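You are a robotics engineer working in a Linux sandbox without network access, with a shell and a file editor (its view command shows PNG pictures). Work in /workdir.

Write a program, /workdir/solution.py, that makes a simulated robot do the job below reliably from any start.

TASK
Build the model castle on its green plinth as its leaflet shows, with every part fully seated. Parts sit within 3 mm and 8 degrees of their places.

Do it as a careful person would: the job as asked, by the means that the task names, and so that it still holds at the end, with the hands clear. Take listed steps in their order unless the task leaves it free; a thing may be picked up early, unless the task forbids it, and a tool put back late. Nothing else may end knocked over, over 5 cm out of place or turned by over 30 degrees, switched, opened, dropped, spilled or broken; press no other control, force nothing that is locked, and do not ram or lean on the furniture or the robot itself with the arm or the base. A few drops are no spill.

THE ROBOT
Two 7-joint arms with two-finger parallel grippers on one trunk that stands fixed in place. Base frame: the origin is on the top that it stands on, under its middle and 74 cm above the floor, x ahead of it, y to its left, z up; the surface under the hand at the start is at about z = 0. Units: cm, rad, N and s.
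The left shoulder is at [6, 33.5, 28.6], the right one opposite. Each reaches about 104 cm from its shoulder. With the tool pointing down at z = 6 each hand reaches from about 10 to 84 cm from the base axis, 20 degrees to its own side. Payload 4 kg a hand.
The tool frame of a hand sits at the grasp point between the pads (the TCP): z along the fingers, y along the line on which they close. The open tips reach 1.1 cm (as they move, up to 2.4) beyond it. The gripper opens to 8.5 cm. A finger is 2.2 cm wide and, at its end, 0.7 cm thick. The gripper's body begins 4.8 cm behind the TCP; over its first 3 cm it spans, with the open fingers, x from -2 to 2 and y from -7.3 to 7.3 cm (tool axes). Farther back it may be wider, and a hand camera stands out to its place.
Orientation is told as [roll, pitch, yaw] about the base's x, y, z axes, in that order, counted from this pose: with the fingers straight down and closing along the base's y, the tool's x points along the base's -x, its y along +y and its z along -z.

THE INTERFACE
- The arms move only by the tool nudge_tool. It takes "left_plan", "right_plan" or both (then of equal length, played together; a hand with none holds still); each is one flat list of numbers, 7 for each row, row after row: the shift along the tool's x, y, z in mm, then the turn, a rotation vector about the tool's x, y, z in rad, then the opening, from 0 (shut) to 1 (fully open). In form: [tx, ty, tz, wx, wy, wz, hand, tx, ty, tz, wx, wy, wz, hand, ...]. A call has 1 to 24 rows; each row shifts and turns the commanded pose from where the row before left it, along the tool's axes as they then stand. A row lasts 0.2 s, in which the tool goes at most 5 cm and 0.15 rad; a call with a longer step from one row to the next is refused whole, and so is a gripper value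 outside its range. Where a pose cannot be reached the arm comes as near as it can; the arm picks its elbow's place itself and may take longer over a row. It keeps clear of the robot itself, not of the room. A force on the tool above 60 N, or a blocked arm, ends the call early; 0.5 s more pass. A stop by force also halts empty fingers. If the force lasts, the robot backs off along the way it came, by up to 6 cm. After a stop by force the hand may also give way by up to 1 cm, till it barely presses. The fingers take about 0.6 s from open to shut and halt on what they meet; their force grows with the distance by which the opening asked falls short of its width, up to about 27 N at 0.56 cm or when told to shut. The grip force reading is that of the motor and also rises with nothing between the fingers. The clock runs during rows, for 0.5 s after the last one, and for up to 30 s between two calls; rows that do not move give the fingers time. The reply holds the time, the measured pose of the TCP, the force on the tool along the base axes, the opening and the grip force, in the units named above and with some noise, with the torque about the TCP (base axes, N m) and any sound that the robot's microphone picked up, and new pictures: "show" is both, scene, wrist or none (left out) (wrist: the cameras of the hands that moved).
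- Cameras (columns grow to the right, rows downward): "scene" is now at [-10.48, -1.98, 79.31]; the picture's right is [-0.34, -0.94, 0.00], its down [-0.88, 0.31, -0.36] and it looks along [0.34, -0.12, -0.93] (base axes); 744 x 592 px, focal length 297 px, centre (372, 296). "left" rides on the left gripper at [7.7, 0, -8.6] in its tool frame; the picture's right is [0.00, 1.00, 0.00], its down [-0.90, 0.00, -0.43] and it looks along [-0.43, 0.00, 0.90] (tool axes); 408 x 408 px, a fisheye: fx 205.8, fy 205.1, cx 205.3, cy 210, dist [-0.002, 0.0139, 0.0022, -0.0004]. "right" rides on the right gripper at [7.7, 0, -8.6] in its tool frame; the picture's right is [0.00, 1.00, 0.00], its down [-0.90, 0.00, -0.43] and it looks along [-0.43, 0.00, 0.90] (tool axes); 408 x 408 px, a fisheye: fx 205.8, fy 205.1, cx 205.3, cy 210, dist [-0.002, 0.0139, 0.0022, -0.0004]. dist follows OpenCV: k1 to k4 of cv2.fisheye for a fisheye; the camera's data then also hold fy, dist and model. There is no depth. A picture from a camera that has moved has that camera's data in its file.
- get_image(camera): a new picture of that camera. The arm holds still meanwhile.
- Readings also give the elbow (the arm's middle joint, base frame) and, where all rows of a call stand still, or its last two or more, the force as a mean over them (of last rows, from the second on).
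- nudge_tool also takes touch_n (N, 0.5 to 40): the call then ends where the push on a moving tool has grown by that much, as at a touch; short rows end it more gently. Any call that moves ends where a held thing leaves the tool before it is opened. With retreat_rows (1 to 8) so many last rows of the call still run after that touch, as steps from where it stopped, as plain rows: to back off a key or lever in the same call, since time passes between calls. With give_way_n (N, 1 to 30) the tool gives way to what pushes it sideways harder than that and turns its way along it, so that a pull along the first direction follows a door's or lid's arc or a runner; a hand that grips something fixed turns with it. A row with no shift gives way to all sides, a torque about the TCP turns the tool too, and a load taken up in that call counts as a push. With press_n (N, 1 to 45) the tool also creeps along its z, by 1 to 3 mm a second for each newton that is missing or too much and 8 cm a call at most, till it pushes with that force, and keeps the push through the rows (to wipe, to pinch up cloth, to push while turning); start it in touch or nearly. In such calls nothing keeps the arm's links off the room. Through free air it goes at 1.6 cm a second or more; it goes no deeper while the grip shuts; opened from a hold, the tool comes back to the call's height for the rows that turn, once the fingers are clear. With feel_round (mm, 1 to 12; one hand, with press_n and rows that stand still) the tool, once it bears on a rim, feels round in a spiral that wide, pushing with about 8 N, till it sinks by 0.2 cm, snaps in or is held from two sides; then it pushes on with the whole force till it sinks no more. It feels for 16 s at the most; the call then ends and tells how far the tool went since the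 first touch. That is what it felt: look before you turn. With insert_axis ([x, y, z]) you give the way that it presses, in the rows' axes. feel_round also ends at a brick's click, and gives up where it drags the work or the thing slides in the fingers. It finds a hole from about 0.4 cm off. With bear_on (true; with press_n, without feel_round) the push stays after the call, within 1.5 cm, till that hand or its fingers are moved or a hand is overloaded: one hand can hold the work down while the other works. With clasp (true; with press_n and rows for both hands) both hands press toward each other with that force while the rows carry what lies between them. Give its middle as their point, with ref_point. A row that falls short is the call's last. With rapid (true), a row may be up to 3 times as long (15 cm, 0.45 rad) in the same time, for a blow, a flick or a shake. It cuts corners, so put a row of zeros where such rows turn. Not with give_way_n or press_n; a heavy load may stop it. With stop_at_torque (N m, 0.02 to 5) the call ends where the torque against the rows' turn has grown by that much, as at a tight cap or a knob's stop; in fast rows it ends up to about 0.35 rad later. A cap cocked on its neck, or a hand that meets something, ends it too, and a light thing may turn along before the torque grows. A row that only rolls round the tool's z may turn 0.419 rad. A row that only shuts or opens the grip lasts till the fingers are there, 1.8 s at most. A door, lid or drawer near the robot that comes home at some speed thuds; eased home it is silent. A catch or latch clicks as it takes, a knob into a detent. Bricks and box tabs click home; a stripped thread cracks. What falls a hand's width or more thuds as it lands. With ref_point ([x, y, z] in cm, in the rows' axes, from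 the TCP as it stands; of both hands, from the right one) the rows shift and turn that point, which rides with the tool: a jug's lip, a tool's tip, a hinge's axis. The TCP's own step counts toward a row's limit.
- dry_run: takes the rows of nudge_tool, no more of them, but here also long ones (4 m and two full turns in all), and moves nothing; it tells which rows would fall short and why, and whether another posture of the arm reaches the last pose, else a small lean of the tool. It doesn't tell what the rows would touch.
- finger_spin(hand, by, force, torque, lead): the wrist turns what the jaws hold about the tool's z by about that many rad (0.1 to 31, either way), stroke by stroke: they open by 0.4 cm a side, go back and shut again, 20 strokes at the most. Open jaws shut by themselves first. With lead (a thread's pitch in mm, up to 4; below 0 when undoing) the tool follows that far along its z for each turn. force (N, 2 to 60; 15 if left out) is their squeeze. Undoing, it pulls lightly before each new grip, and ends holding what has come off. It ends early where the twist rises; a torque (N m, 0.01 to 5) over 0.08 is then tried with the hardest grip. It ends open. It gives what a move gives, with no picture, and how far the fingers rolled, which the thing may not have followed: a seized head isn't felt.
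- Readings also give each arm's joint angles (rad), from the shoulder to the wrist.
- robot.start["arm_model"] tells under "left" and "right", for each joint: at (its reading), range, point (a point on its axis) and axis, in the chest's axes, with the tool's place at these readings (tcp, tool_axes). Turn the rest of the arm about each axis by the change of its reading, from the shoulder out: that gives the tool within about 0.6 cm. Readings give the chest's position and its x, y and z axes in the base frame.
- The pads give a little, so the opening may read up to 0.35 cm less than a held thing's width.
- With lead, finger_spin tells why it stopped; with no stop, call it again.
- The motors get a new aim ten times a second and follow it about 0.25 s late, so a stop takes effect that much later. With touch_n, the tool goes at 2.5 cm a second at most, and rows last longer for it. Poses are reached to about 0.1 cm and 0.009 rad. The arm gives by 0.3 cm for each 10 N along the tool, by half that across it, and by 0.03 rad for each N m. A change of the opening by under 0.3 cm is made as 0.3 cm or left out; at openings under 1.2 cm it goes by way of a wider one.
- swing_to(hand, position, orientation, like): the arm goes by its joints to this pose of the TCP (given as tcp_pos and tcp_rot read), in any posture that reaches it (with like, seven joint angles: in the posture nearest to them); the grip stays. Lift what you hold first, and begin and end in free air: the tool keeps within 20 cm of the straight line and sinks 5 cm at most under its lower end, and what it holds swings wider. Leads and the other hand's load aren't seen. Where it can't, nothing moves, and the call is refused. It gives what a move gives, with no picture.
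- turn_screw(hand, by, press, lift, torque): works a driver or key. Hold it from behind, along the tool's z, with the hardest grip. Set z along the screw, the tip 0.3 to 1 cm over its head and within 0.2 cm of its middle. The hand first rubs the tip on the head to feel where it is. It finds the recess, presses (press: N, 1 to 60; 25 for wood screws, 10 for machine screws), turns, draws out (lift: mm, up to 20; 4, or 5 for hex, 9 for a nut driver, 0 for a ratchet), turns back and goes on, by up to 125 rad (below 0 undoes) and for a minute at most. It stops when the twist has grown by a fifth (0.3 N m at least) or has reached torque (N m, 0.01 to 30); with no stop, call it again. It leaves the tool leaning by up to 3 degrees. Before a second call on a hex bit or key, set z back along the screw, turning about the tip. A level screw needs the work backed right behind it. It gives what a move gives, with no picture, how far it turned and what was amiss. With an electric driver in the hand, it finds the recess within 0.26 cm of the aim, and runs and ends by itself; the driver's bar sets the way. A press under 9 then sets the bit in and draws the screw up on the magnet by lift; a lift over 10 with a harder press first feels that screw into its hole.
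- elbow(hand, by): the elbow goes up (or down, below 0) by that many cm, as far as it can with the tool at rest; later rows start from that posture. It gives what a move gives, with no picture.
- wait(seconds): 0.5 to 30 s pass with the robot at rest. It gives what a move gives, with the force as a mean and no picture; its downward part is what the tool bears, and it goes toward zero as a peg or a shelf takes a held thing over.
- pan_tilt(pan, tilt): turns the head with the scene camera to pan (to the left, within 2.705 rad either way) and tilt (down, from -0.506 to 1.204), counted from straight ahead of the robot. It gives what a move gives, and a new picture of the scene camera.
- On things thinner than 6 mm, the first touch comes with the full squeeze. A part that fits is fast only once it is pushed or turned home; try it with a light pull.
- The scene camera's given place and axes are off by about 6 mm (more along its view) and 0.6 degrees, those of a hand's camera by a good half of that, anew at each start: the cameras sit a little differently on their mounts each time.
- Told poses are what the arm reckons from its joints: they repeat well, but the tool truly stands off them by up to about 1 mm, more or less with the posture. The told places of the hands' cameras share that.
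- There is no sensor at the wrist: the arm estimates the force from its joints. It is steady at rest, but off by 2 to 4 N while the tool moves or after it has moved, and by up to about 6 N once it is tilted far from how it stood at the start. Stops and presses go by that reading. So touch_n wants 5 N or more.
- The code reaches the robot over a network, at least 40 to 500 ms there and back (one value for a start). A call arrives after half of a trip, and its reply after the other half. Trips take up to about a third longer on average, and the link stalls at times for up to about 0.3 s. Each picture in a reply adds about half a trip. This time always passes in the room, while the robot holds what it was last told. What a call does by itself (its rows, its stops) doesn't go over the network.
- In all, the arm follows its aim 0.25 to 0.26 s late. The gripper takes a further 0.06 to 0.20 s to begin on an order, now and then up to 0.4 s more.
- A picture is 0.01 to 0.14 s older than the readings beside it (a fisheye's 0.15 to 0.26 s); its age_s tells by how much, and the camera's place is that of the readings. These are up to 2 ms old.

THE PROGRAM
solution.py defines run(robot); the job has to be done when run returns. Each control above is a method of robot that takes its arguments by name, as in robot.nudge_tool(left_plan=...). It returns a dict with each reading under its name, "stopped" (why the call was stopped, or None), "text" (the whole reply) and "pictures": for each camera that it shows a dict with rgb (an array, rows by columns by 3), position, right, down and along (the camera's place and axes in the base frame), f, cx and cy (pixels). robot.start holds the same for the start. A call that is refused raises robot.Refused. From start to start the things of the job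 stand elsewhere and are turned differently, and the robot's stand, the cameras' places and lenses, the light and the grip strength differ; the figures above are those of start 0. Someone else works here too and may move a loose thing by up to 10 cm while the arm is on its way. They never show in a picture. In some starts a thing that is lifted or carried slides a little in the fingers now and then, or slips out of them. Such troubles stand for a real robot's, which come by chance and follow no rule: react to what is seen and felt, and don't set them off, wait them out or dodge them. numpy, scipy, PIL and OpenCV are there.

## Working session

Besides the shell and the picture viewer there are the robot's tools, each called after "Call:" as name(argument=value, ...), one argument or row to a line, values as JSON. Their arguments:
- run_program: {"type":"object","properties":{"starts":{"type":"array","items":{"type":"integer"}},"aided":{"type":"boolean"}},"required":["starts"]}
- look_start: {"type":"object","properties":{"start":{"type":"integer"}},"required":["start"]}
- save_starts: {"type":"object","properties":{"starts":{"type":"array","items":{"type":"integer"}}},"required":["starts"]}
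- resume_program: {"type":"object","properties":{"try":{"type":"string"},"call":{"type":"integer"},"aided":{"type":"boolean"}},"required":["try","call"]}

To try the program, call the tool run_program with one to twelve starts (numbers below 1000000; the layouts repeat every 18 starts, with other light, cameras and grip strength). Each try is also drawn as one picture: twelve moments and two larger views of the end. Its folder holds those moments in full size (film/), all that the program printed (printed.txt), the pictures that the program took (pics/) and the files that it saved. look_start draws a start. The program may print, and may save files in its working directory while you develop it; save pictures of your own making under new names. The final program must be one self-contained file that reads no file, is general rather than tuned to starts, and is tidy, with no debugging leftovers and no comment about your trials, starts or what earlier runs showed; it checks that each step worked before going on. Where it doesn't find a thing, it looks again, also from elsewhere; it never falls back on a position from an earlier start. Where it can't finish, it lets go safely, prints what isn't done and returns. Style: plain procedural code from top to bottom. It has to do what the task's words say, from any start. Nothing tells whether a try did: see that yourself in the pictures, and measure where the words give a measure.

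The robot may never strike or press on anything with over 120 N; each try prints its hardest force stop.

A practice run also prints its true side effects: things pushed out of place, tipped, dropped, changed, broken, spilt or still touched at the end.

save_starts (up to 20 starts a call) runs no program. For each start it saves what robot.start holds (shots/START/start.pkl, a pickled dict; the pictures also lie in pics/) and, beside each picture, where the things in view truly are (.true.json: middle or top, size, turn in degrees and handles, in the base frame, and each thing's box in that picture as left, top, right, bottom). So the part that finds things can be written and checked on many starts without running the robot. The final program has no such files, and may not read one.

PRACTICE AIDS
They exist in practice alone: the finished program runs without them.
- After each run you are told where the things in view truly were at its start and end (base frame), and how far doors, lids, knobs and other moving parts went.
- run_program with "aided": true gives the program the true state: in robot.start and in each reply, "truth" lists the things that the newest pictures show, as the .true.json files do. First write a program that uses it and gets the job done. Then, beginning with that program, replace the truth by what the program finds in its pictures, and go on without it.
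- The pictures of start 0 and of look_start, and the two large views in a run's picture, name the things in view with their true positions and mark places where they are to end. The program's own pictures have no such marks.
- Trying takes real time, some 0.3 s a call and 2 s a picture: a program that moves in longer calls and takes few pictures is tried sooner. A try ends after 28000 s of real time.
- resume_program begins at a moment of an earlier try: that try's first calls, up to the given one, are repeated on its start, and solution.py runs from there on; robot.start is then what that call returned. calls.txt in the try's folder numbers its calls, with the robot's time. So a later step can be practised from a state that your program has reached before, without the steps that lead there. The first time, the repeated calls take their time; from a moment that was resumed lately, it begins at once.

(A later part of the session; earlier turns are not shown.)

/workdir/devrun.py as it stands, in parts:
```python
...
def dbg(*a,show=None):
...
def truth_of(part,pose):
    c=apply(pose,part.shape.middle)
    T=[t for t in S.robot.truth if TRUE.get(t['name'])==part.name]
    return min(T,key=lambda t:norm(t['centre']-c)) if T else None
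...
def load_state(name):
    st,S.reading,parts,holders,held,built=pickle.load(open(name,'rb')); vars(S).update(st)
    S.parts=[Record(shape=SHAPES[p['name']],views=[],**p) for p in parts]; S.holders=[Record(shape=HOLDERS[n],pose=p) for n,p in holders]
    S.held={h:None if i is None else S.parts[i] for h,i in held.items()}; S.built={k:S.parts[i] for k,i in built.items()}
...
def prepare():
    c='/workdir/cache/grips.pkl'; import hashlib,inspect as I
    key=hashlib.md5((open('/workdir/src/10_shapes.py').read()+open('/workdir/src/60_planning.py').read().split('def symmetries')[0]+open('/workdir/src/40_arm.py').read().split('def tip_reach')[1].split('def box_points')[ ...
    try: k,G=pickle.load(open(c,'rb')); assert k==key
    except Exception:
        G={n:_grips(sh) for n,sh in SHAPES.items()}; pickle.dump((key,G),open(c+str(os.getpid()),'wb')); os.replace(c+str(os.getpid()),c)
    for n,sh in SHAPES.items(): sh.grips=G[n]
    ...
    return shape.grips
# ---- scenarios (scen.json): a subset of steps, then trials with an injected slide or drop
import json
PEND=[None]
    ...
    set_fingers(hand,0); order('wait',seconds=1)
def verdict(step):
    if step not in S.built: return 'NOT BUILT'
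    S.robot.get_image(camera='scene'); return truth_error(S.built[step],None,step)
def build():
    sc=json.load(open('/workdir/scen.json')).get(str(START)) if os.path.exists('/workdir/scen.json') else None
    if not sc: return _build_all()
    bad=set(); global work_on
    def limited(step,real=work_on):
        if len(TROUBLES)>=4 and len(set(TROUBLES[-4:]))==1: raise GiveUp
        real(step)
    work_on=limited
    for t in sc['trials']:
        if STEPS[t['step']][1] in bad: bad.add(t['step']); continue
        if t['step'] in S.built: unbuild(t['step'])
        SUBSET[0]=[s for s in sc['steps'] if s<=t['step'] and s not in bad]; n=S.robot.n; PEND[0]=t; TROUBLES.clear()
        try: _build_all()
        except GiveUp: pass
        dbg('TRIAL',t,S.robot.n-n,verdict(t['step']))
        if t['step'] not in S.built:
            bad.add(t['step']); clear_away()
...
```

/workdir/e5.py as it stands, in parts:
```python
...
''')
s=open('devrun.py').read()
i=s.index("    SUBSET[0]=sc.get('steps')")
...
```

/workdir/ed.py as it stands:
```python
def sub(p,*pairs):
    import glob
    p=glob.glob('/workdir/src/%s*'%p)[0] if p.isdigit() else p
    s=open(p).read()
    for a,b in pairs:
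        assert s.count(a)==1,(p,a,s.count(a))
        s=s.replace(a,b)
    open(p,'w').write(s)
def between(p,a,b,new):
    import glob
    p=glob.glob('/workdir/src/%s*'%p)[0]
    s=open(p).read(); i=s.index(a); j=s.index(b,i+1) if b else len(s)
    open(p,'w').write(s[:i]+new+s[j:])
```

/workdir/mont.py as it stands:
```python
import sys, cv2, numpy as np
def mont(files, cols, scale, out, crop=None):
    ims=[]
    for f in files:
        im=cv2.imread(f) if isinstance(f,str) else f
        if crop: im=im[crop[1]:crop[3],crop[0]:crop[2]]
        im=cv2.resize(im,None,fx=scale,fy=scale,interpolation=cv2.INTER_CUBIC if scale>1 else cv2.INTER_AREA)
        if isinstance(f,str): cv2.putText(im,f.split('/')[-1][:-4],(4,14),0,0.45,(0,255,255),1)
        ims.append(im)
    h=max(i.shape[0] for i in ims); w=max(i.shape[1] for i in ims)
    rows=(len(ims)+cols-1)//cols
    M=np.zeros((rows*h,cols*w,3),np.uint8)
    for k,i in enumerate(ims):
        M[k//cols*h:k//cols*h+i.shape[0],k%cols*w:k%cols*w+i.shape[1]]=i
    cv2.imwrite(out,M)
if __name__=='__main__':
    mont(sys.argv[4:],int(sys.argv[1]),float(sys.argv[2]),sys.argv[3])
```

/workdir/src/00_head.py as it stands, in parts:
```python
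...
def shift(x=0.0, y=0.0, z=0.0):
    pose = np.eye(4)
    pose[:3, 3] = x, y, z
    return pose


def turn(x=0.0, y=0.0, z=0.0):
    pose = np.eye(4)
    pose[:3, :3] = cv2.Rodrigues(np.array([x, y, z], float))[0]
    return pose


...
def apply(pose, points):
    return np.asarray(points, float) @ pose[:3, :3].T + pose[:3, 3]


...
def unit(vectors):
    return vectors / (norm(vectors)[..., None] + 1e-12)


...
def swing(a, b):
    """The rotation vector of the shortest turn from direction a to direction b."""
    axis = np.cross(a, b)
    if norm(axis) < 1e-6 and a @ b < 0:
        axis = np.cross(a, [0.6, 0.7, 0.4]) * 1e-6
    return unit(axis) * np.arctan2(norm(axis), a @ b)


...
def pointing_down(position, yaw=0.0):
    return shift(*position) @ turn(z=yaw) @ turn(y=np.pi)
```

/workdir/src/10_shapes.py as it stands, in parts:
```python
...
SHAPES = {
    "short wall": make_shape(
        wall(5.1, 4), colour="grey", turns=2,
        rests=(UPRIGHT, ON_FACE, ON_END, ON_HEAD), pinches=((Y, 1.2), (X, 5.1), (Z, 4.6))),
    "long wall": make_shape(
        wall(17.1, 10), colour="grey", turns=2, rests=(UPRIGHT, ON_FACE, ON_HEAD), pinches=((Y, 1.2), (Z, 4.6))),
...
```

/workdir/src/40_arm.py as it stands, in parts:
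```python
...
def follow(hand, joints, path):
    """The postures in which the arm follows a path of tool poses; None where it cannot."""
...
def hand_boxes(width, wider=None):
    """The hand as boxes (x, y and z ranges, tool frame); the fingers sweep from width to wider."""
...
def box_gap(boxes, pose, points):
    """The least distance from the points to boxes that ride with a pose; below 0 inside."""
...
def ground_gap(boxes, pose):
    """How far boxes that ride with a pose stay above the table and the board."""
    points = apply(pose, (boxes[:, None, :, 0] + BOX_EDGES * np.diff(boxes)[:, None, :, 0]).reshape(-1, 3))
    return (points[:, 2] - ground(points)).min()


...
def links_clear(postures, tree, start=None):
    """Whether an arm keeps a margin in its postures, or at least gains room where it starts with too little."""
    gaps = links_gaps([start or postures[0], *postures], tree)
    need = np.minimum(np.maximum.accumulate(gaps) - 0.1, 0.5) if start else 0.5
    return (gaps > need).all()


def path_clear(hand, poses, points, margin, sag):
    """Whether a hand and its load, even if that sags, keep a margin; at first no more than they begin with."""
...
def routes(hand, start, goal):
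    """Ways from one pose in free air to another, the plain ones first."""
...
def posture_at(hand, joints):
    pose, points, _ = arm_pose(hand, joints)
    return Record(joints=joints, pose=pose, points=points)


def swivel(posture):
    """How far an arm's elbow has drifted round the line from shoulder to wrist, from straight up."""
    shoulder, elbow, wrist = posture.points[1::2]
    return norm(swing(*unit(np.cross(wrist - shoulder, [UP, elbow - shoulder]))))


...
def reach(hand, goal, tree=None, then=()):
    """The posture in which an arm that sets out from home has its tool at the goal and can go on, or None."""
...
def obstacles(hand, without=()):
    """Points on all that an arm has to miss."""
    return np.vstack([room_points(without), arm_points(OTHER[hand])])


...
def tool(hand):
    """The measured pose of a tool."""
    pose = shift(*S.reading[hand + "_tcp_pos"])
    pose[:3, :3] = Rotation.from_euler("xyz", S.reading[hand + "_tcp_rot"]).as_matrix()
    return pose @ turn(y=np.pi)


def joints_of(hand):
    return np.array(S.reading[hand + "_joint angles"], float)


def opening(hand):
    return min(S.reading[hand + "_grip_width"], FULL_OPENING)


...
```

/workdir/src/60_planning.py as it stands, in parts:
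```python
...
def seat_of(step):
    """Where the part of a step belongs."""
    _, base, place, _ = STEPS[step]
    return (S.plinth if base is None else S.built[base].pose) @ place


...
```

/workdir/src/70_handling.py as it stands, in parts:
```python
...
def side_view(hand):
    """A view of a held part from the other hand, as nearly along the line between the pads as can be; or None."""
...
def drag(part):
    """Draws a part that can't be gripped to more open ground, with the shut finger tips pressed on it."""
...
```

View /workdir/v/ov.png

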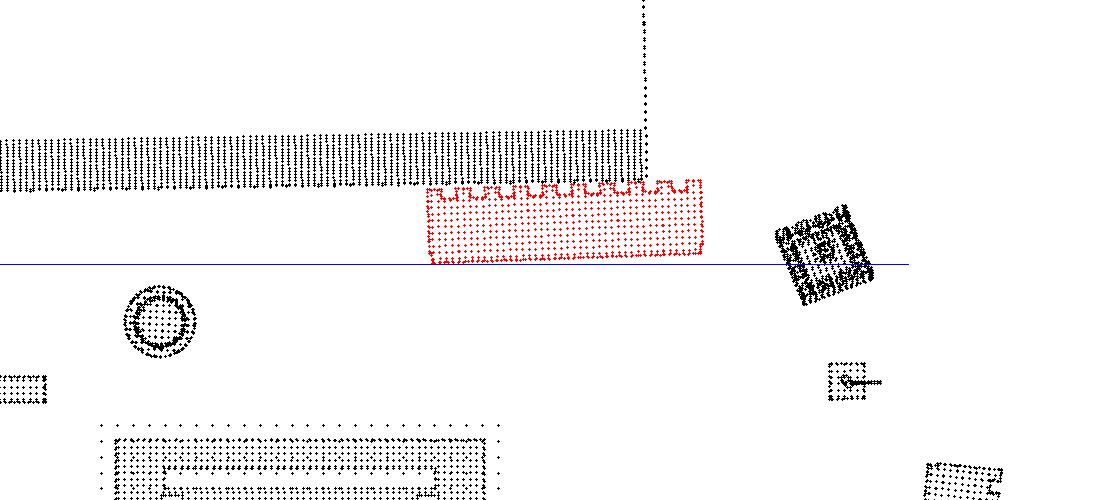

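```bash
cd /workdir && python3 - <<'EOF'
from ed import *
sub('devrun.py',("def verdict(step):","""FORCE=[0]; _take=take
def take(part,pick):
    if FORCE[0] and (PEND[0] is None or 'drop' not in PEND[0]):
        FORCE[0]-=1; dbg('INJECT drag',truth_of(part,part.pose)['centre']); return drag(part)
    return _take(part,pick)
def verdict(step):"""),
("n=S.robot.n; PEND[0]=t;","n=S.robot.n; PEND[0]=t; FORCE[0]=t.get('drag',0);"),
("S.parts=[Record(shape=SHAPES[p['name']],views=[],**p) for p in parts]","S.parts=[Record(**{'misses':0,**p},shape=SHAPES[p['name']],views=[]) for p in parts]"))
import json
json.dump({"39":{"steps":[0,2,3],"trials":[{"step":0,"drag":1},{"step":2,"drag":1},{"step":3,"drag":1}]},
"46":{"steps":[3,13,14],"trials":[{"step":14,"drop":0.1,"via":[16,-16],"drag":1}]},
"43":{"steps":[4,5,7],"trials":[{"step":5,"drop":0.3,"via":[-20,-5],"drag":1},{"step":7,"drag":1}]},
"45":{"steps":[3,13,14],"trials":[{"step":14,"slide":[0,0.8,0.1]},{"step":14,"slide":[0.2,1.5,-0.08]},{"step":14,"slide":[0,0.4,0.15]}]}},open('scen.json','w'))
EOF
cat solution.py; cat summ.py
```

```text
import sys; sys.path.insert(0,'/workdir')
from devrun import run
import sys,re,glob
for d in sorted(sum((glob.glob('runs/%s*'%a) for a in sys.argv[1:]),[])):
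    try: L=open(d+'/dbg.txt').read().split('\n')
    except OSError: continue
    out=[]
    for l in L:
        b=l.split('| ',1)[-1]
        if b.startswith('STEP'): out.append(' | '+b.split()[1]+':')
        elif b.startswith('pick'): out.append(b.split()[1][0].upper())
        elif b.startswith('action'): out.append({'p':'','s':'D','h':'H','a':'A'}[b[7]])
        elif b.startswith('touch'): out.append('t')
        elif b.startswith('felt'): out.append('f')
        elif b.startswith('TROUBLE'): out.append('!')
        elif b.startswith('SLID'): out.append('~')
        elif b.startswith('UNSEAT'): out.append('U'+b.split()[1])
        elif b.startswith('swing'): out.append('@')
        elif b.startswith('search'): out.append('?')
    print(d[5:],''.join(out))
```

Call:
run_program(
  starts=[39,46,43,45],
  aided=true,
)

```text
start 39: the program ran to its end; ended at 1385 s after 562 calls; force stops 0; side effects: none; picture: runs/027_start39/film.png
truly, at the start (base frame, cm): long castle wall middle [51.4, -15.2, 0.6], turned -90.0 degrees; short castle wall middle [16.5, -4.2, 2.3], turned 103.0 degrees; short castle wall middle [33.9, -39.7, 0.6], turned -6.0 degrees; castle gate middle [41.0, 23.0, 4.2], turned -90.0 degrees; portcullis middle [32.5, -18.5, 4.6], turned -90.0 degrees; gatehouse top middle [50.6, 39.5, 1.3], turned 105.0 degrees; grey tower foot middle [40.8, 40.7, 2.8], turned -124.0 degrees; white turret middle [15.9, 29.0, 2.7], turned 23.0 degrees; blue turret roof middle [20.8, 39.1, 3.0], turned -54.0 degrees; grey tower foot middle [45.3, 10.3, 3.1], turned -105.0 degrees; white turret middle [18.4, 10.3, 3.1], turned -17.0 degrees; blue turret roof middle [31.5, 35.3, 3.0], turned -90.0 degrees; castle keep middle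 [23.4, -43.2, 2.0], turned 7.0 degrees; keep battlement middle [49.6, -31.2, 2.1], turned -157.0 degrees; red flag middle [41.5, -33.5, 3.5], turned -90.0 degrees; castle leaflet middle [63.4, 1.2, 13.3], turned -89.0 degrees
truly, at the end (base frame, cm): long castle wall middle [35.6, 1.5, 3.9], turned 90.0 degrees; short castle wall middle [32.1, 9.5, 3.9], turned 0.0 degrees; short castle wall middle [33.9, -39.7, 0.6], turned -6.0 degrees; castle gate middle [41.0, 23.0, 4.2], turned -90.0 degrees; portcullis middle [32.2, -19.3, 4.5], turned -90.0 degrees; gatehouse top middle [50.6, 39.5, 1.3], turned 105.0 degrees; grey tower foot middle [40.8, 40.7, 2.8], turned -124.0 degrees; white turret middle [15.9, 29.0, 2.7], turned 23.0 degrees; blue turret roof middle [20.8, 39.1, 3.0], turned -54.0 degrees; grey tower foot middle [45.3, 10.3, 3.1], turned -105.0 degrees; white turret middle [18.4, 10.3, 3.1], turned -17.0 degrees; blue turret roof middle [31.5, 35.3, 3.0], turned -90.0 degrees; castle keep middle [31.7, 1.5, 5.7], turned -90.0 degrees; keep battlement middle [49.6, -31.2, 2.1], turned -157.0 degrees; red flag middle [41.5, -33.5, 3.5], turned -90.0 degrees
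long wall: the long wall has slipped out of the right hand
the long wall is not in its seat
The castle is built.
built 3 calls 562 real 1532

start 46: the program ran to its end; ended at 351 s after 162 calls; force stops 0; side effects: none; picture: runs/027_start46/film.png
truly, at the start (base frame, cm): long castle wall middle [45.0, -17.4, 3.2], turned -84.0 degrees; short castle wall middle [27.4, -36.5, 3.2], turned 157.0 degrees; short castle wall middle [18.6, -12.8, 3.2], turned 123.0 degrees; castle gate middle [41.0, 13.0, 4.2], turned -90.0 degrees; portcullis middle [32.5, -28.5, 4.6], turned -90.0 degrees; gatehouse top middle [51.8, 13.4, 1.3], turned -90.0 degrees; grey tower foot middle [16.0, 29.6, 2.6], turned -65.0 degrees; white turret middle [50.3, 24.5, 2.8], turned 56.0 degrees; blue turret roof middle [20.5, 22.1, 3.0], turned -4.0 degrees; grey tower foot middle [34.2, 7.2, 3.1], turned -172.0 degrees; white turret middle [18.4, 12.3, 3.1], turned -2.0 degrees; blue turret roof middle [16.9, -0.5, 2.8], turned 27.0 degrees; castle keep middle [12.4, -40.2, 2.0], turned -150.0 degrees; keep battlement middle [35.9, -36.2, 2.3], turned 151.0 degrees; red flag middle [41.5, -43.5, 3.5], turned -90.0 degrees; castle leaflet middle [62.9, -12.8, 13.3], turned -92.0 degrees
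truly, at the end (base frame, cm): long castle wall middle [45.0, -17.4, 3.2], turned -84.0 degrees; short castle wall middle [27.4, -36.5, 3.2], turned 157.0 degrees; short castle wall middle [18.6, -12.8, 3.2], turned 123.0 degrees; castle gate middle [41.0, 13.0, 4.2], turned -90.0 degrees; portcullis middle [32.6, -28.5, 4.6], turned -90.0 degrees; gatehouse top middle [51.8, 13.4, 1.3], turned -90.0 degrees; grey tower foot middle [16.0, 29.6, 2.6], turned -65.0 degrees; white turret middle [50.3, 24.5, 2.8], turned 56.0 degrees; blue turret roof middle [20.5, 22.1, 3.0], turned -4.0 degrees; grey tower foot middle [34.2, 7.2, 3.1], turned -172.0 degrees; white turret middle [18.4, 12.3, 3.1], turned -2.0 degrees; blue turret roof middle [16.9, -0.5, 2.8], turned 27.0 degrees; castle keep middle [31.8, -8.4, 5.7], turned 90.0 degrees; keep battlement middle [31.7, -8.4, 10.4], turned 0.0 degrees; red flag middle [31.7, -9.5, 12.9], turned -93.0 degrees
battlement: the battlement does not go in
flag: the right hand did not get there: no way
The castle is built.
built 3 calls 162 real 526

start 43: the program ran to its end; ended at 478 s after 206 calls; force stops 0; side effects: none; picture: runs/027_start43/film.png
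truly, at the start (base frame, cm): long castle wall middle [36.5, -10.0, 3.2], turned -90.0 degrees; short castle wall middle [15.7, -10.1, 3.2], turned -121.0 degrees; short castle wall middle [19.2, -30.1, 0.6], turned 4.0 degrees; castle gate middle [36.0, 33.0, 4.2], turned -90.0 degrees; portcullis middle [27.5, -8.5, 4.6], turned -90.0 degrees; gatehouse top middle [17.2, 50.5, 2.3], turned 116.0 degrees; grey tower foot middle [10.7, 15.0, 2.6], turned -87.0 degrees; white turret middle [4.4, 6.3, 2.2], turned -135.0 degrees; blue turret roof middle [42.6, 38.6, 3.0], turned -101.0 degrees; grey tower foot middle [27.1, 27.3, 3.1], turned 81.0 degrees; white turret middle [31.8, 47.6, 3.1], turned -48.0 degrees; blue turret roof middle [23.5, 50.6, 2.8], turned 85.0 degrees; castle keep middle [40.2, -32.4, 2.0], turned 176.0 degrees; keep battlement middle [45.5, -19.5, 2.0], turned -152.0 degrees; red flag middle [36.5, -23.5, 3.5], turned -90.0 degrees; castle leaflet middle [57.2, 7.9, 13.3], turned -87.0 degrees
truly, at the end (base frame, cm): long castle wall middle [36.5, -10.0, 3.2], turned -90.0 degrees; short castle wall middle [15.7, -10.1, 3.2], turned -121.0 degrees; short castle wall middle [19.2, -30.1, 0.6], turned 4.0 degrees; castle gate middle [21.9, 11.5, 4.9], turned -90.0 degrees; portcullis middle [21.9, 11.6, 5.3], turned 90.0 degrees; gatehouse top middle [17.2, 50.5, 2.3], turned 116.0 degrees; grey tower foot middle [21.9, 19.5, 4.4], turned 150.0 degrees; white turret middle [4.4, 6.3, 2.2], turned -135.0 degrees; blue turret roof middle [42.6, 38.6, 3.0], turned -101.0 degrees; grey tower foot middle [27.1, 27.3, 3.1], turned 81.0 degrees; white turret middle [31.8, 47.6, 3.1], turned -48.0 degrees; blue turret roof middle [23.5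, 50.6, 2.8], turned 85.0 degrees; castle keep middle [40.2, -32.4, 2.0], turned 176.0 degrees; keep battlement middle [45.5, -19.5, 2.0], turned -152.0 degrees
portcullis: the portcullis has slipped out of the left hand
portcullis: the portcullis can't be reached
The castle is built.
built 3 calls 206 real 657

start 45: the program ran to its end; ended at 399 s after 206 calls; force stops 0; side effects: none; picture: runs/027_start45/film.png
truly, at the start (base frame, cm): long castle wall middle [42.2, 6.9, 3.2], turned 79.0 degrees; short castle wall middle [13.3, -1.2, 3.2], turned -13.0 degrees; short castle wall middle [18.9, -34.6, 0.6], turned -165.0 degrees; castle gate middle [36.0, 28.0, 4.2], turned -90.0 degrees; portcullis middle [27.5, -13.5, 4.6], turned -90.0 degrees; gatehouse top middle [32.9, 43.9, 2.5], turned -15.0 degrees; grey tower foot middle [22.8, 43.5, 3.1], turned -2.0 degrees; white turret middle [17.1, 35.0, 3.1], turned -166.0 degrees; blue turret roof middle [43.4, 33.1, 3.0], turned 133.0 degrees; grey tower foot middle [40.5, 19.3, 3.1], turned 173.0 degrees; white turret middle [13.2, 6.7, 3.1], turned 141.0 degrees; blue turret roof middle [13.1, 43.7, 2.8], turned 154.0 degrees; castle keep middle [14.6, -22.2, 5.0], turned -19.0 degrees; keep battlement middle [45.2, -19.6, 2.0], turned 64.0 degrees; red flag middle [36.5, -28.6, 3.5], turned -90.0 degrees; castle leaflet middle [57.0, 6.4, 13.3], turned -92.0 degrees
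truly, at the end (base frame, cm): long castle wall middle [42.2, 6.9, 3.2], turned 79.0 degrees; short castle wall middle [13.3, -1.2, 3.2], turned -13.0 degrees; short castle wall middle [18.9, -34.6, 0.6], turned -165.0 degrees; castle gate middle [36.0, 28.0, 4.2], turned -90.0 degrees; portcullis middle [27.5, -13.5, 4.6], turned -90.0 degrees; gatehouse top middle [32.9, 43.9, 2.5], turned -15.0 degrees; grey tower foot middle [22.8, 43.5, 3.1], turned -2.0 degrees; white turret middle [17.1, 35.0, 3.1], turned -166.0 degrees; blue turret roof middle [43.4, 33.1, 3.0], turned 133.0 degrees; grey tower foot middle [40.5, 19.3, 3.1], turned 173.0 degrees; white turret middle [13.2, 6.7, 3.1], turned 141.0 degrees; blue turret roof middle [13.1, 43.7, 2.8], turned 154.0 degrees; castle keep middle [26.7, 6.6, 5.7], turned 0.0 degrees; keep battlement middle [26.8, 6.6, 10.4], turned -90.0 degrees; red flag middle [39.8, -13.9, 1.1], turned 61.0 degrees
flag: the flag does not go in
The castle is built.
built 2 calls 206 real 568
```

```bash
cd /workdir && for s in 39 46 43 45; do echo == $s; grep "TROUBLE\|INJECT\|TRIAL\|search\|UNSEAT\|DRAG\|dragged\|CRASH" runs/027_start$s/dbg.txt | cut -c1-170; done
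```

```text
== 39
  42  237 | search 1 ((turret 0.64 [18.30 10.32 3.01] T[-0.10 0.02 -0.09] yaw+0 tilt 1/0))
  48  251 | INJECT drag (16.50 -4.20 2.30)
  48  251 | DRAG left [16.54 -4.39 7.04] 0.00 [-3.38 2.14 0.00]
  53  265 | dragged [-3.31 2.10 0.01] (2.50 -0.90 6.50) None
  77  326 | search 1 ((short wall 0.62 [13.16 -2.01 2.40] T[-0.04 0.09 0.10] yaw-0 tilt 0/0))
 118  419 | TRIAL {'step': 0, 'drag': 1} 113 T[-0.17 0.10 -0.02] yaw+0 tilt 0/0
 127  444 | INJECT drag (51.40 -15.20 0.60)
 127  444 | DRAG right [51.30 -15.21 3.59] 0.00 [0.01 4.00 0.00]
 133  464 | dragged [0.14 3.91 0.03] (0.50 -2.60 7.40) None
 157  514 | search 1 ((long wall 0.71 [51.52 -11.19 0.61] T[-0.08 0.11 0.01] yaw+0 tilt 89/90))
 166  542 | DRAG right [51.44 -11.31 3.59] 0.00 [-0.52 1.93 0.00]
 171  565 | dragged [-0.30 1.85 0.01] (2.30 -3.90 7.70) None
 197  618 | search 1 ((long wall 0.66 [51.27 -9.41 0.62] T[-0.03 0.09 0.02] yaw+0 tilt 91/90))
 205  641 | DRAG right [51.23 -9.51 3.59] 0.00 [-0.01 2.00 0.00]
 209  659 | dragged [0.07 2.00 0.00] (2.20 -2.80 7.30) None
 229  692 | search 1 ((long wall 0.73 [51.45 -7.39 0.60] T[-0.05 0.11 0.00] yaw+0 tilt 89/90))
 235  712 | DRAG right [51.39 -7.47 3.59] 0.00 [0.01 -2.00 0.00]
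 240  733 | dragged [0.07 -1.77 0.00] (-0.30 1.90 8.90) None
 268  786 | search 1 ((long wall 0.70 [51.48 -9.27 0.63] T[-0.02 0.03 0.03] yaw+0 tilt 87/90))
 276  807 | DRAG right [51.39 -9.36 3.59] 0.00 [0.01 -2.00 0.00]
 280  824 | dragged [0.01 -2.00 0.00] (0.70 1.70 5.60) None
 304  869 | search 1 ((long wall 0.70 [51.48 -11.23 0.60] T[-0.02 0.07 0.00] yaw+0 tilt 86/90))
 312  891 | DRAG right [51.39 -11.34 3.59] 0.00 [0.03 -6.00 0.00]
 316  908 | dragged [0.12 -5.87 0.00] (2.00 2.40 6.40) None
 338  952 | search 1 ((long wall 0.70 [51.59 -17.08 0.54] T[-0.01 0.12 -0.06] yaw+0 tilt 88/90))
 355  994 | TROUBLE the long wall has slipped out of the right hand
 386 1085 | search 1 ((long wall 0.37 [27.92 -38.80 1.11] T[-6.88 -20.60 -2.09] yaw+54 tilt 71/17))
 412 1178 | search 2 ((long wall 0.52 [33.73 -17.73 3.17] T[-1.07 0.47 -0.03] yaw+0 tilt 2/17))
 447 1282 | UNSEATED 2
 474 1335 | TRIAL {'step': 2, 'drag': 1} 355 T[-0.09 0.07 0.01] yaw-0 tilt 0/0
 482 1355 | INJECT drag (23.40 -43.20 2.00)
 482 1356 | DRAG right [24.38 -42.94 6.62] 0.40 [5.03 -6.22 0.00]
 489 1379 | dragged [5.00 -6.04 0.01] (-1.80 3.00 8.00) None
 514 1432 | search 1 ((keep 0.69 [28.29 -49.18 2.07] T[-0.01 0.12 0.07] yaw-0 tilt 90/90))
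 560 1526 | TRIAL {'step': 3, 'drag': 1} 85 T[-0.10 -0.00 0.02] yaw+0 tilt 0/0
== 46
  86  368 | TROUBLE the battlement does not go in
 125  456 | TROUBLE the right hand did not get there: no way
 159  519 | TRIAL {'step': 14, 'drop': 0.1, 'via': [16, -16], 'drag': 1} 156 T[0.07 0.19 -0.07] yaw+3 tilt 0/4
== 43
  48  243 | INJECT drop [-4.58 14.97 18.76]
  50  245 | TROUBLE the portcullis has slipped out of the left hand
  79  308 | search 1 ((portcullis 0.59 [21.08 26.23 4.47] T[-0.02 0.03 -0.13] yaw-1 tilt 0/0))
  88  344 | INJECT drag (21.10 26.20 4.60)
  88  344 | TROUBLE the portcullis can't be reached
 129  469 | TRIAL {'step': 5, 'drop': 0.3, 'via': [-20, -5], 'drag': 1} 123 T[-0.06 -0.09 -0.09] yaw+0 tilt 0/0
 135  484 | INJECT drag (10.70 15.00 2.60)
 135  485 | DRAG right [11.07 14.83 7.52] 0.00 [-15.03 -5.48 0.00]
 139  502 | dragged [-14.91 -5.48 -2.30] (1.40 0.70 -0.50) None
 164  557 | search 1 ((tower foot 0.72 [5.54 13.93 2.17] T[-0.06 0.03 -0.03] yaw+0 tilt 1/0))
 203  649 | TRIAL {'step': 7, 'drag': 1} 73 T[-0.09 0.07 -0.04] yaw+0 tilt 0/0
== 45
  73  305 | INJECT slide 0 0.80 0.10
 102  360 | TROUBLE the flag does not go in
 131  410 | TROUBLE the flag does not go in
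 172  498 | TROUBLE the flag does not go in
 200  550 | TROUBLE the flag does not go in
 200  550 | TRIAL {'step': 14, 'slide': [0, 0.8, 0.1]} 197 NOT BUILT
 206  568 | TRIAL {'step': 14, 'slide': [0.2, 1.5, -0.08]} 0 NOT BUILT
 206  568 | TRIAL {'step': 14, 'slide': [0, 0.4, 0.15]} 0 NOT BUILT
```

```bash
cd /workdir && awk '$1>=70 && $1<=135' runs/027_start45/dbg.txt | grep -v "elbow\|recheck\|plinth\|base" | cut -c1-200; echo; awk '$1>=60 && $1<=130' runs/027_start46/dbg.txt | grep -v "elbow\|recheck\|plinth\|hold" | cut -c1-160
```

```text
  70  301 | before grip 0.49 1.28 [0.08 0.07 -0.00] T[0.03 0.20 0.05] yaw-1 tilt 2/2 <ov9>
  73  305 | closed 0.03 False 0.48 0.50 (0.10 0.50 0.60)
  73  305 | INJECT slide 0 0.80 0.10
  74  308 | action place
  76  312 | hold flag [0.62 0.02 0.00] T[-0.00 0.58 0.90] yaw-0 tilt 0/6 <ov10>
  99  352 | hold flag [0.52 0.04 0.00] T[0.01 0.47 0.86] yaw-0 tilt 0/6 <ov11>
 101  358 | touch 0 [0.06 0.03 2.28] (-1.50 -0.30 0.70) True T[-0.09 0.47 -1.41] yaw-0 tilt 0/6
 102  360 | TROUBLE the flag does not go in
 102  360 | action place
 105  363 | hold flag [0.66 0.04 -0.00] T[0.03 0.62 0.94] yaw-0 tilt 0/6 <ov12>
 128  403 | hold flag [0.46 0.04 0.00] T[-0.05 0.42 0.85] yaw-0 tilt 0/5 <ov13>
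 130  408 | touch 0 [-0.01 -0.02 2.24] (-0.90 -0.70 -0.10) True T[-0.07 0.39 -1.31] yaw-0 tilt 0/6
 131  410 | TROUBLE the flag does not go in

  63  301 | base 0.44 [0.024 -0.052 0.003]
  66  307 | base 0.36 [0.009 -0.046 0.003]
  68  315 | touch 0 [0.08 0.05 0.46] (1.40 -1.00 0.90) True T[0.05 -0.13 -0.04] yaw-0 tilt 0/0
  69  319 | pressed 0.44 (0.10 -4.30 12.70) T[-0.05 -0.03 0.06] yaw-0 tilt 0/0
  71  323 | base 0.26 [0.017 0.016 0.000]
  73  330 | touch 1 [0.14 0.03 0.45] (1.40 -0.70 -0.70) True T[-0.02 -0.10 -0.04] yaw-0 tilt 0/0
  74  333 | pressed 0.44 (-0.20 -5.10 13.70) T[-0.02 -0.10 -0.04] yaw-0 tilt 0/0
  76  338 | base 0.29 [0.020 0.047 -0.000]
  78  344 | touch 2 [-0.03 -0.02 0.59] (0.10 -1.20 0.40) True T[0.11 -0.25 -0.14] yaw-0 tilt 0/0
  79  348 | pressed 0.46 (-1.20 -5.90 11.70) T[0.11 -0.15 -0.04] yaw-0 tilt 0/1
  81  353 | base 0.19 [0.007 0.025 -0.000]
  83  360 | touch 3 [0.10 0.09 0.44] (-0.20 1.10 0.10) True T[-0.04 -0.07 -0.04] yaw-0 tilt 0/0
  84  363 | pressed 0.43 (-0.80 -1.90 13.80) T[-0.04 -0.07 0.06] yaw-0 tilt 0/0
  86  368 | TROUBLE the battlement does not go in
  86  368 | action place
  88  371 | base 0.39 [0.034 -0.004 0.001]
  99  400 | measured 0.42 0.52 0.30 T[0.04 -0.04 0.49] yaw-0 tilt 0/0 T[0.09 0.03 0.08] yaw+0 tilt 0/0 <ov15>
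  99  400 | SLID 0.42
 102  407 | base 0.36 [0.028 0.007 0.001]
 104  413 | touch 0 [-0.053 0.036 0.051] (2.20 -0.60 0.80) True T[0.08 0.00 -0.04] yaw-0 tilt 0/0
 107  416 | seat 13 1 0.43 0.48 0.19 0.25 0.59 0 T[0.08 0.00 -0.04] yaw+1 tilt 0/0 <ov17>
 107  416 | STEP 14 flag
 115  434 | inspected flag 3 0.81 0.39 [0.058 0.003 -0.059] T[0.05 0.03 0.05] yaw-2 tilt 3/2
 115  434 | pick right place 0.50 0.23 0.60 0.00 0.05
 118  442 | before grip 0.46 1.36 [0.03 0.13 -0.00] T[0.08 0.16 0.05] yaw-2 tilt 3/2 <ov18>
 121  445 | closed 0.05 False 0.49 0.50 (-0.90 -1.60 0.50)
 122  448 | action place
 124  455 | swing right [0.32 0.16 -0.26 1.84 0.04 1.14 -0.05] [0.55 0.15 0.00 1.85 0.00 1.14 0.00]
 125  456 | TROUBLE the right hand did not get there: no way
 125  456 | action place
 127  460 | base 0.40 [0.014 -0.029 0.003]
```

```bash
cd /workdir && awk '$1>=76 && $1<=99' runs/027_start45/dbg.txt | cut -c1-100 | head -5; cat > t19.py <<'EOF'
from rv import *
np.set_printoptions(precision=2,suppress=True,linewidth=200)
D.dbg=lambda *a,**k:None
prepare()
def why(hand,goal,then=(),margin=1.5,sag=SAG):
    points=obstacles(hand); tree=cKDTree(points); now=posture_at(hand,joints_of(hand)); now.pose=S.command[hand]; out=[]
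    for path in routes(hand,now.pose,goal):
        P=follow(hand,now.joints,[*path,*then])
        out.append('f' if not P else 'l' if not links_clear(P,tree,now) else 'p' if not path_clear(hand,[now.pose,*path],points,margin,sag) else 's' if swivel(P[-1])>.6 else 'OK')
    return ''.join(out)
if __name__=='__main__':
    load_state('runs/027_start45/state102.pkl')
    for h in HANDS: print(h,tool(h)[:3,3],tool(h)[:3,1],joints_of(h),swivel(posture_at(h,joints_of(h))),S.held[h] and S.held[h].name)
    hand='right' if S.held['right'] else 'left'; o=OTHER[hand]
    def lf(hand,eye,target):
        aim = turn(*swing(-UP, unit(target - eye))); goals = [aim @ pointing_down((0, 0, 0), roll) @ turn(y=CLEAR_VIEW) for roll in np.arange(12) * np.pi / 6]
        goals = [shift(*eye - apply(goal, S.camera_place[hand])) @ goal for goal in goals]
        points, boxes = obstacles(hand), hand_boxes(opening(hand)); tree = cKDTree(points); out=''
        for g in goals:
            out+='b' if min(box_gap(boxes, g, points), ground_gap(boxes, g)) <= 2.9 else 'r' if not reach(hand,g) else 'l' if not reach(hand,g,tree) else '['+why(hand,g)[:12]+']'
        print((eye-target).round(),out)
    D.look_from=lf; S.held[hand].pose=tool(hand)@S.held[hand].in_hand; side_view(hand)
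    load_state('runs/027_start46/state125.pkl'); part=S.held['right']
    skyline = max([PLINTH_TOP + 1] + [apply(p.pose, p.shape.skin)[:, 2].max() for p in S.built.values()])
    goal=seat_of(14)@inv(part.in_hand); print(joints_of('right'),goal[:3,3],goal[:3,0],why('right',shift(z=skyline+SAG+1.5-seat_of(14)[2,3])@goal,[goal,goal@shift(z=-5)],1.0))
EOF
python3 t19.py
```

```text
  76  312 | hold flag [0.62 0.02 0.00] T[-0.00 0.58 0.90] yaw-0 tilt 0/6 <ov10>
  76  312 | plinth 0.60 [0.010 0.015 0.003] 0.64 
  76  312 | base 0.43 [0.021 0.054 -0.000]
  76  312 | elbow left [0.64 -0.28 0.30 1.21 0.24 1.73 -0.22]
  77  313 | elbow left [0.64 -0.28 0.30 1.21 0.24 1.73 -0.22]
left [35.79 32.81 60.38] [-0. -1. -0.] [ 0.64 -0.28  0.3   1.21  0.24  1.73 -0.22] 0.3228696117710996 None
right [26.7   6.12 20.38] [ 1. -0.  0.] [ 0.64  0.5  -0.65  1.67  0.33  1.08  0.18] 0.3346373334151955 flag
[-17.   7.   8.] bbbbbrrbbbbb
[-18.   0.   8.] bbbbrrbbbbbb
[-14.   6.  12.] bbbbbrrbbbbb
[-16.   0.  12.] bbbbb[pffpffpffpff]bbbbbb
[-13.  13.   8.] bbbbbbbbbbbb
[-17.  -7.   8.] bbbbbbbbrrrb
[-11.  11.  12.] bbbbbbbbbbbb
[-14.  -6.  12.] bbbbbbbbr[fpffpffpffff]bb
[17.  7.  8.] bbl[ffffffffffff]bbbbbbbb
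[18.  0.  8.] bbbbbbbbbbbb
[13. 13.  8.] rl[ffffffffffff][ffffffffffff]bbbbbbbb
[14.  6. 12.] ll[lfflffffffff]bbbbbbbbb
[16.  0. 12.] rlbbbbbbbbrr
[-13. -13.   8.] bbbbbb[ffffffffffff]llrrr
[17. -7.  8.] bbbbbbbbrrbb
[11. 11. 12.] [fflfflffffff][ffffffffffff][pffpffffffff]bbbbbbbbb
[-11. -11.  12.] bbbbbb[ffffffffffff][ffffffffffff]lrrb
[14. -6. 12.] rbbbbbbbbrrr
[ 13. -13.   8.] rbbbbbbrrrrr
[ 11. -11.  12.] rbbbbbbbrrrr
[ 0.53  0.15 -0.02  1.85 -0.    1.14 -0.  ] [31.77 -8.44 14.82] [ 0.  1. -0.] OKffOKffOKffOKffOKffOKffOKffOKffOKffOKff
```

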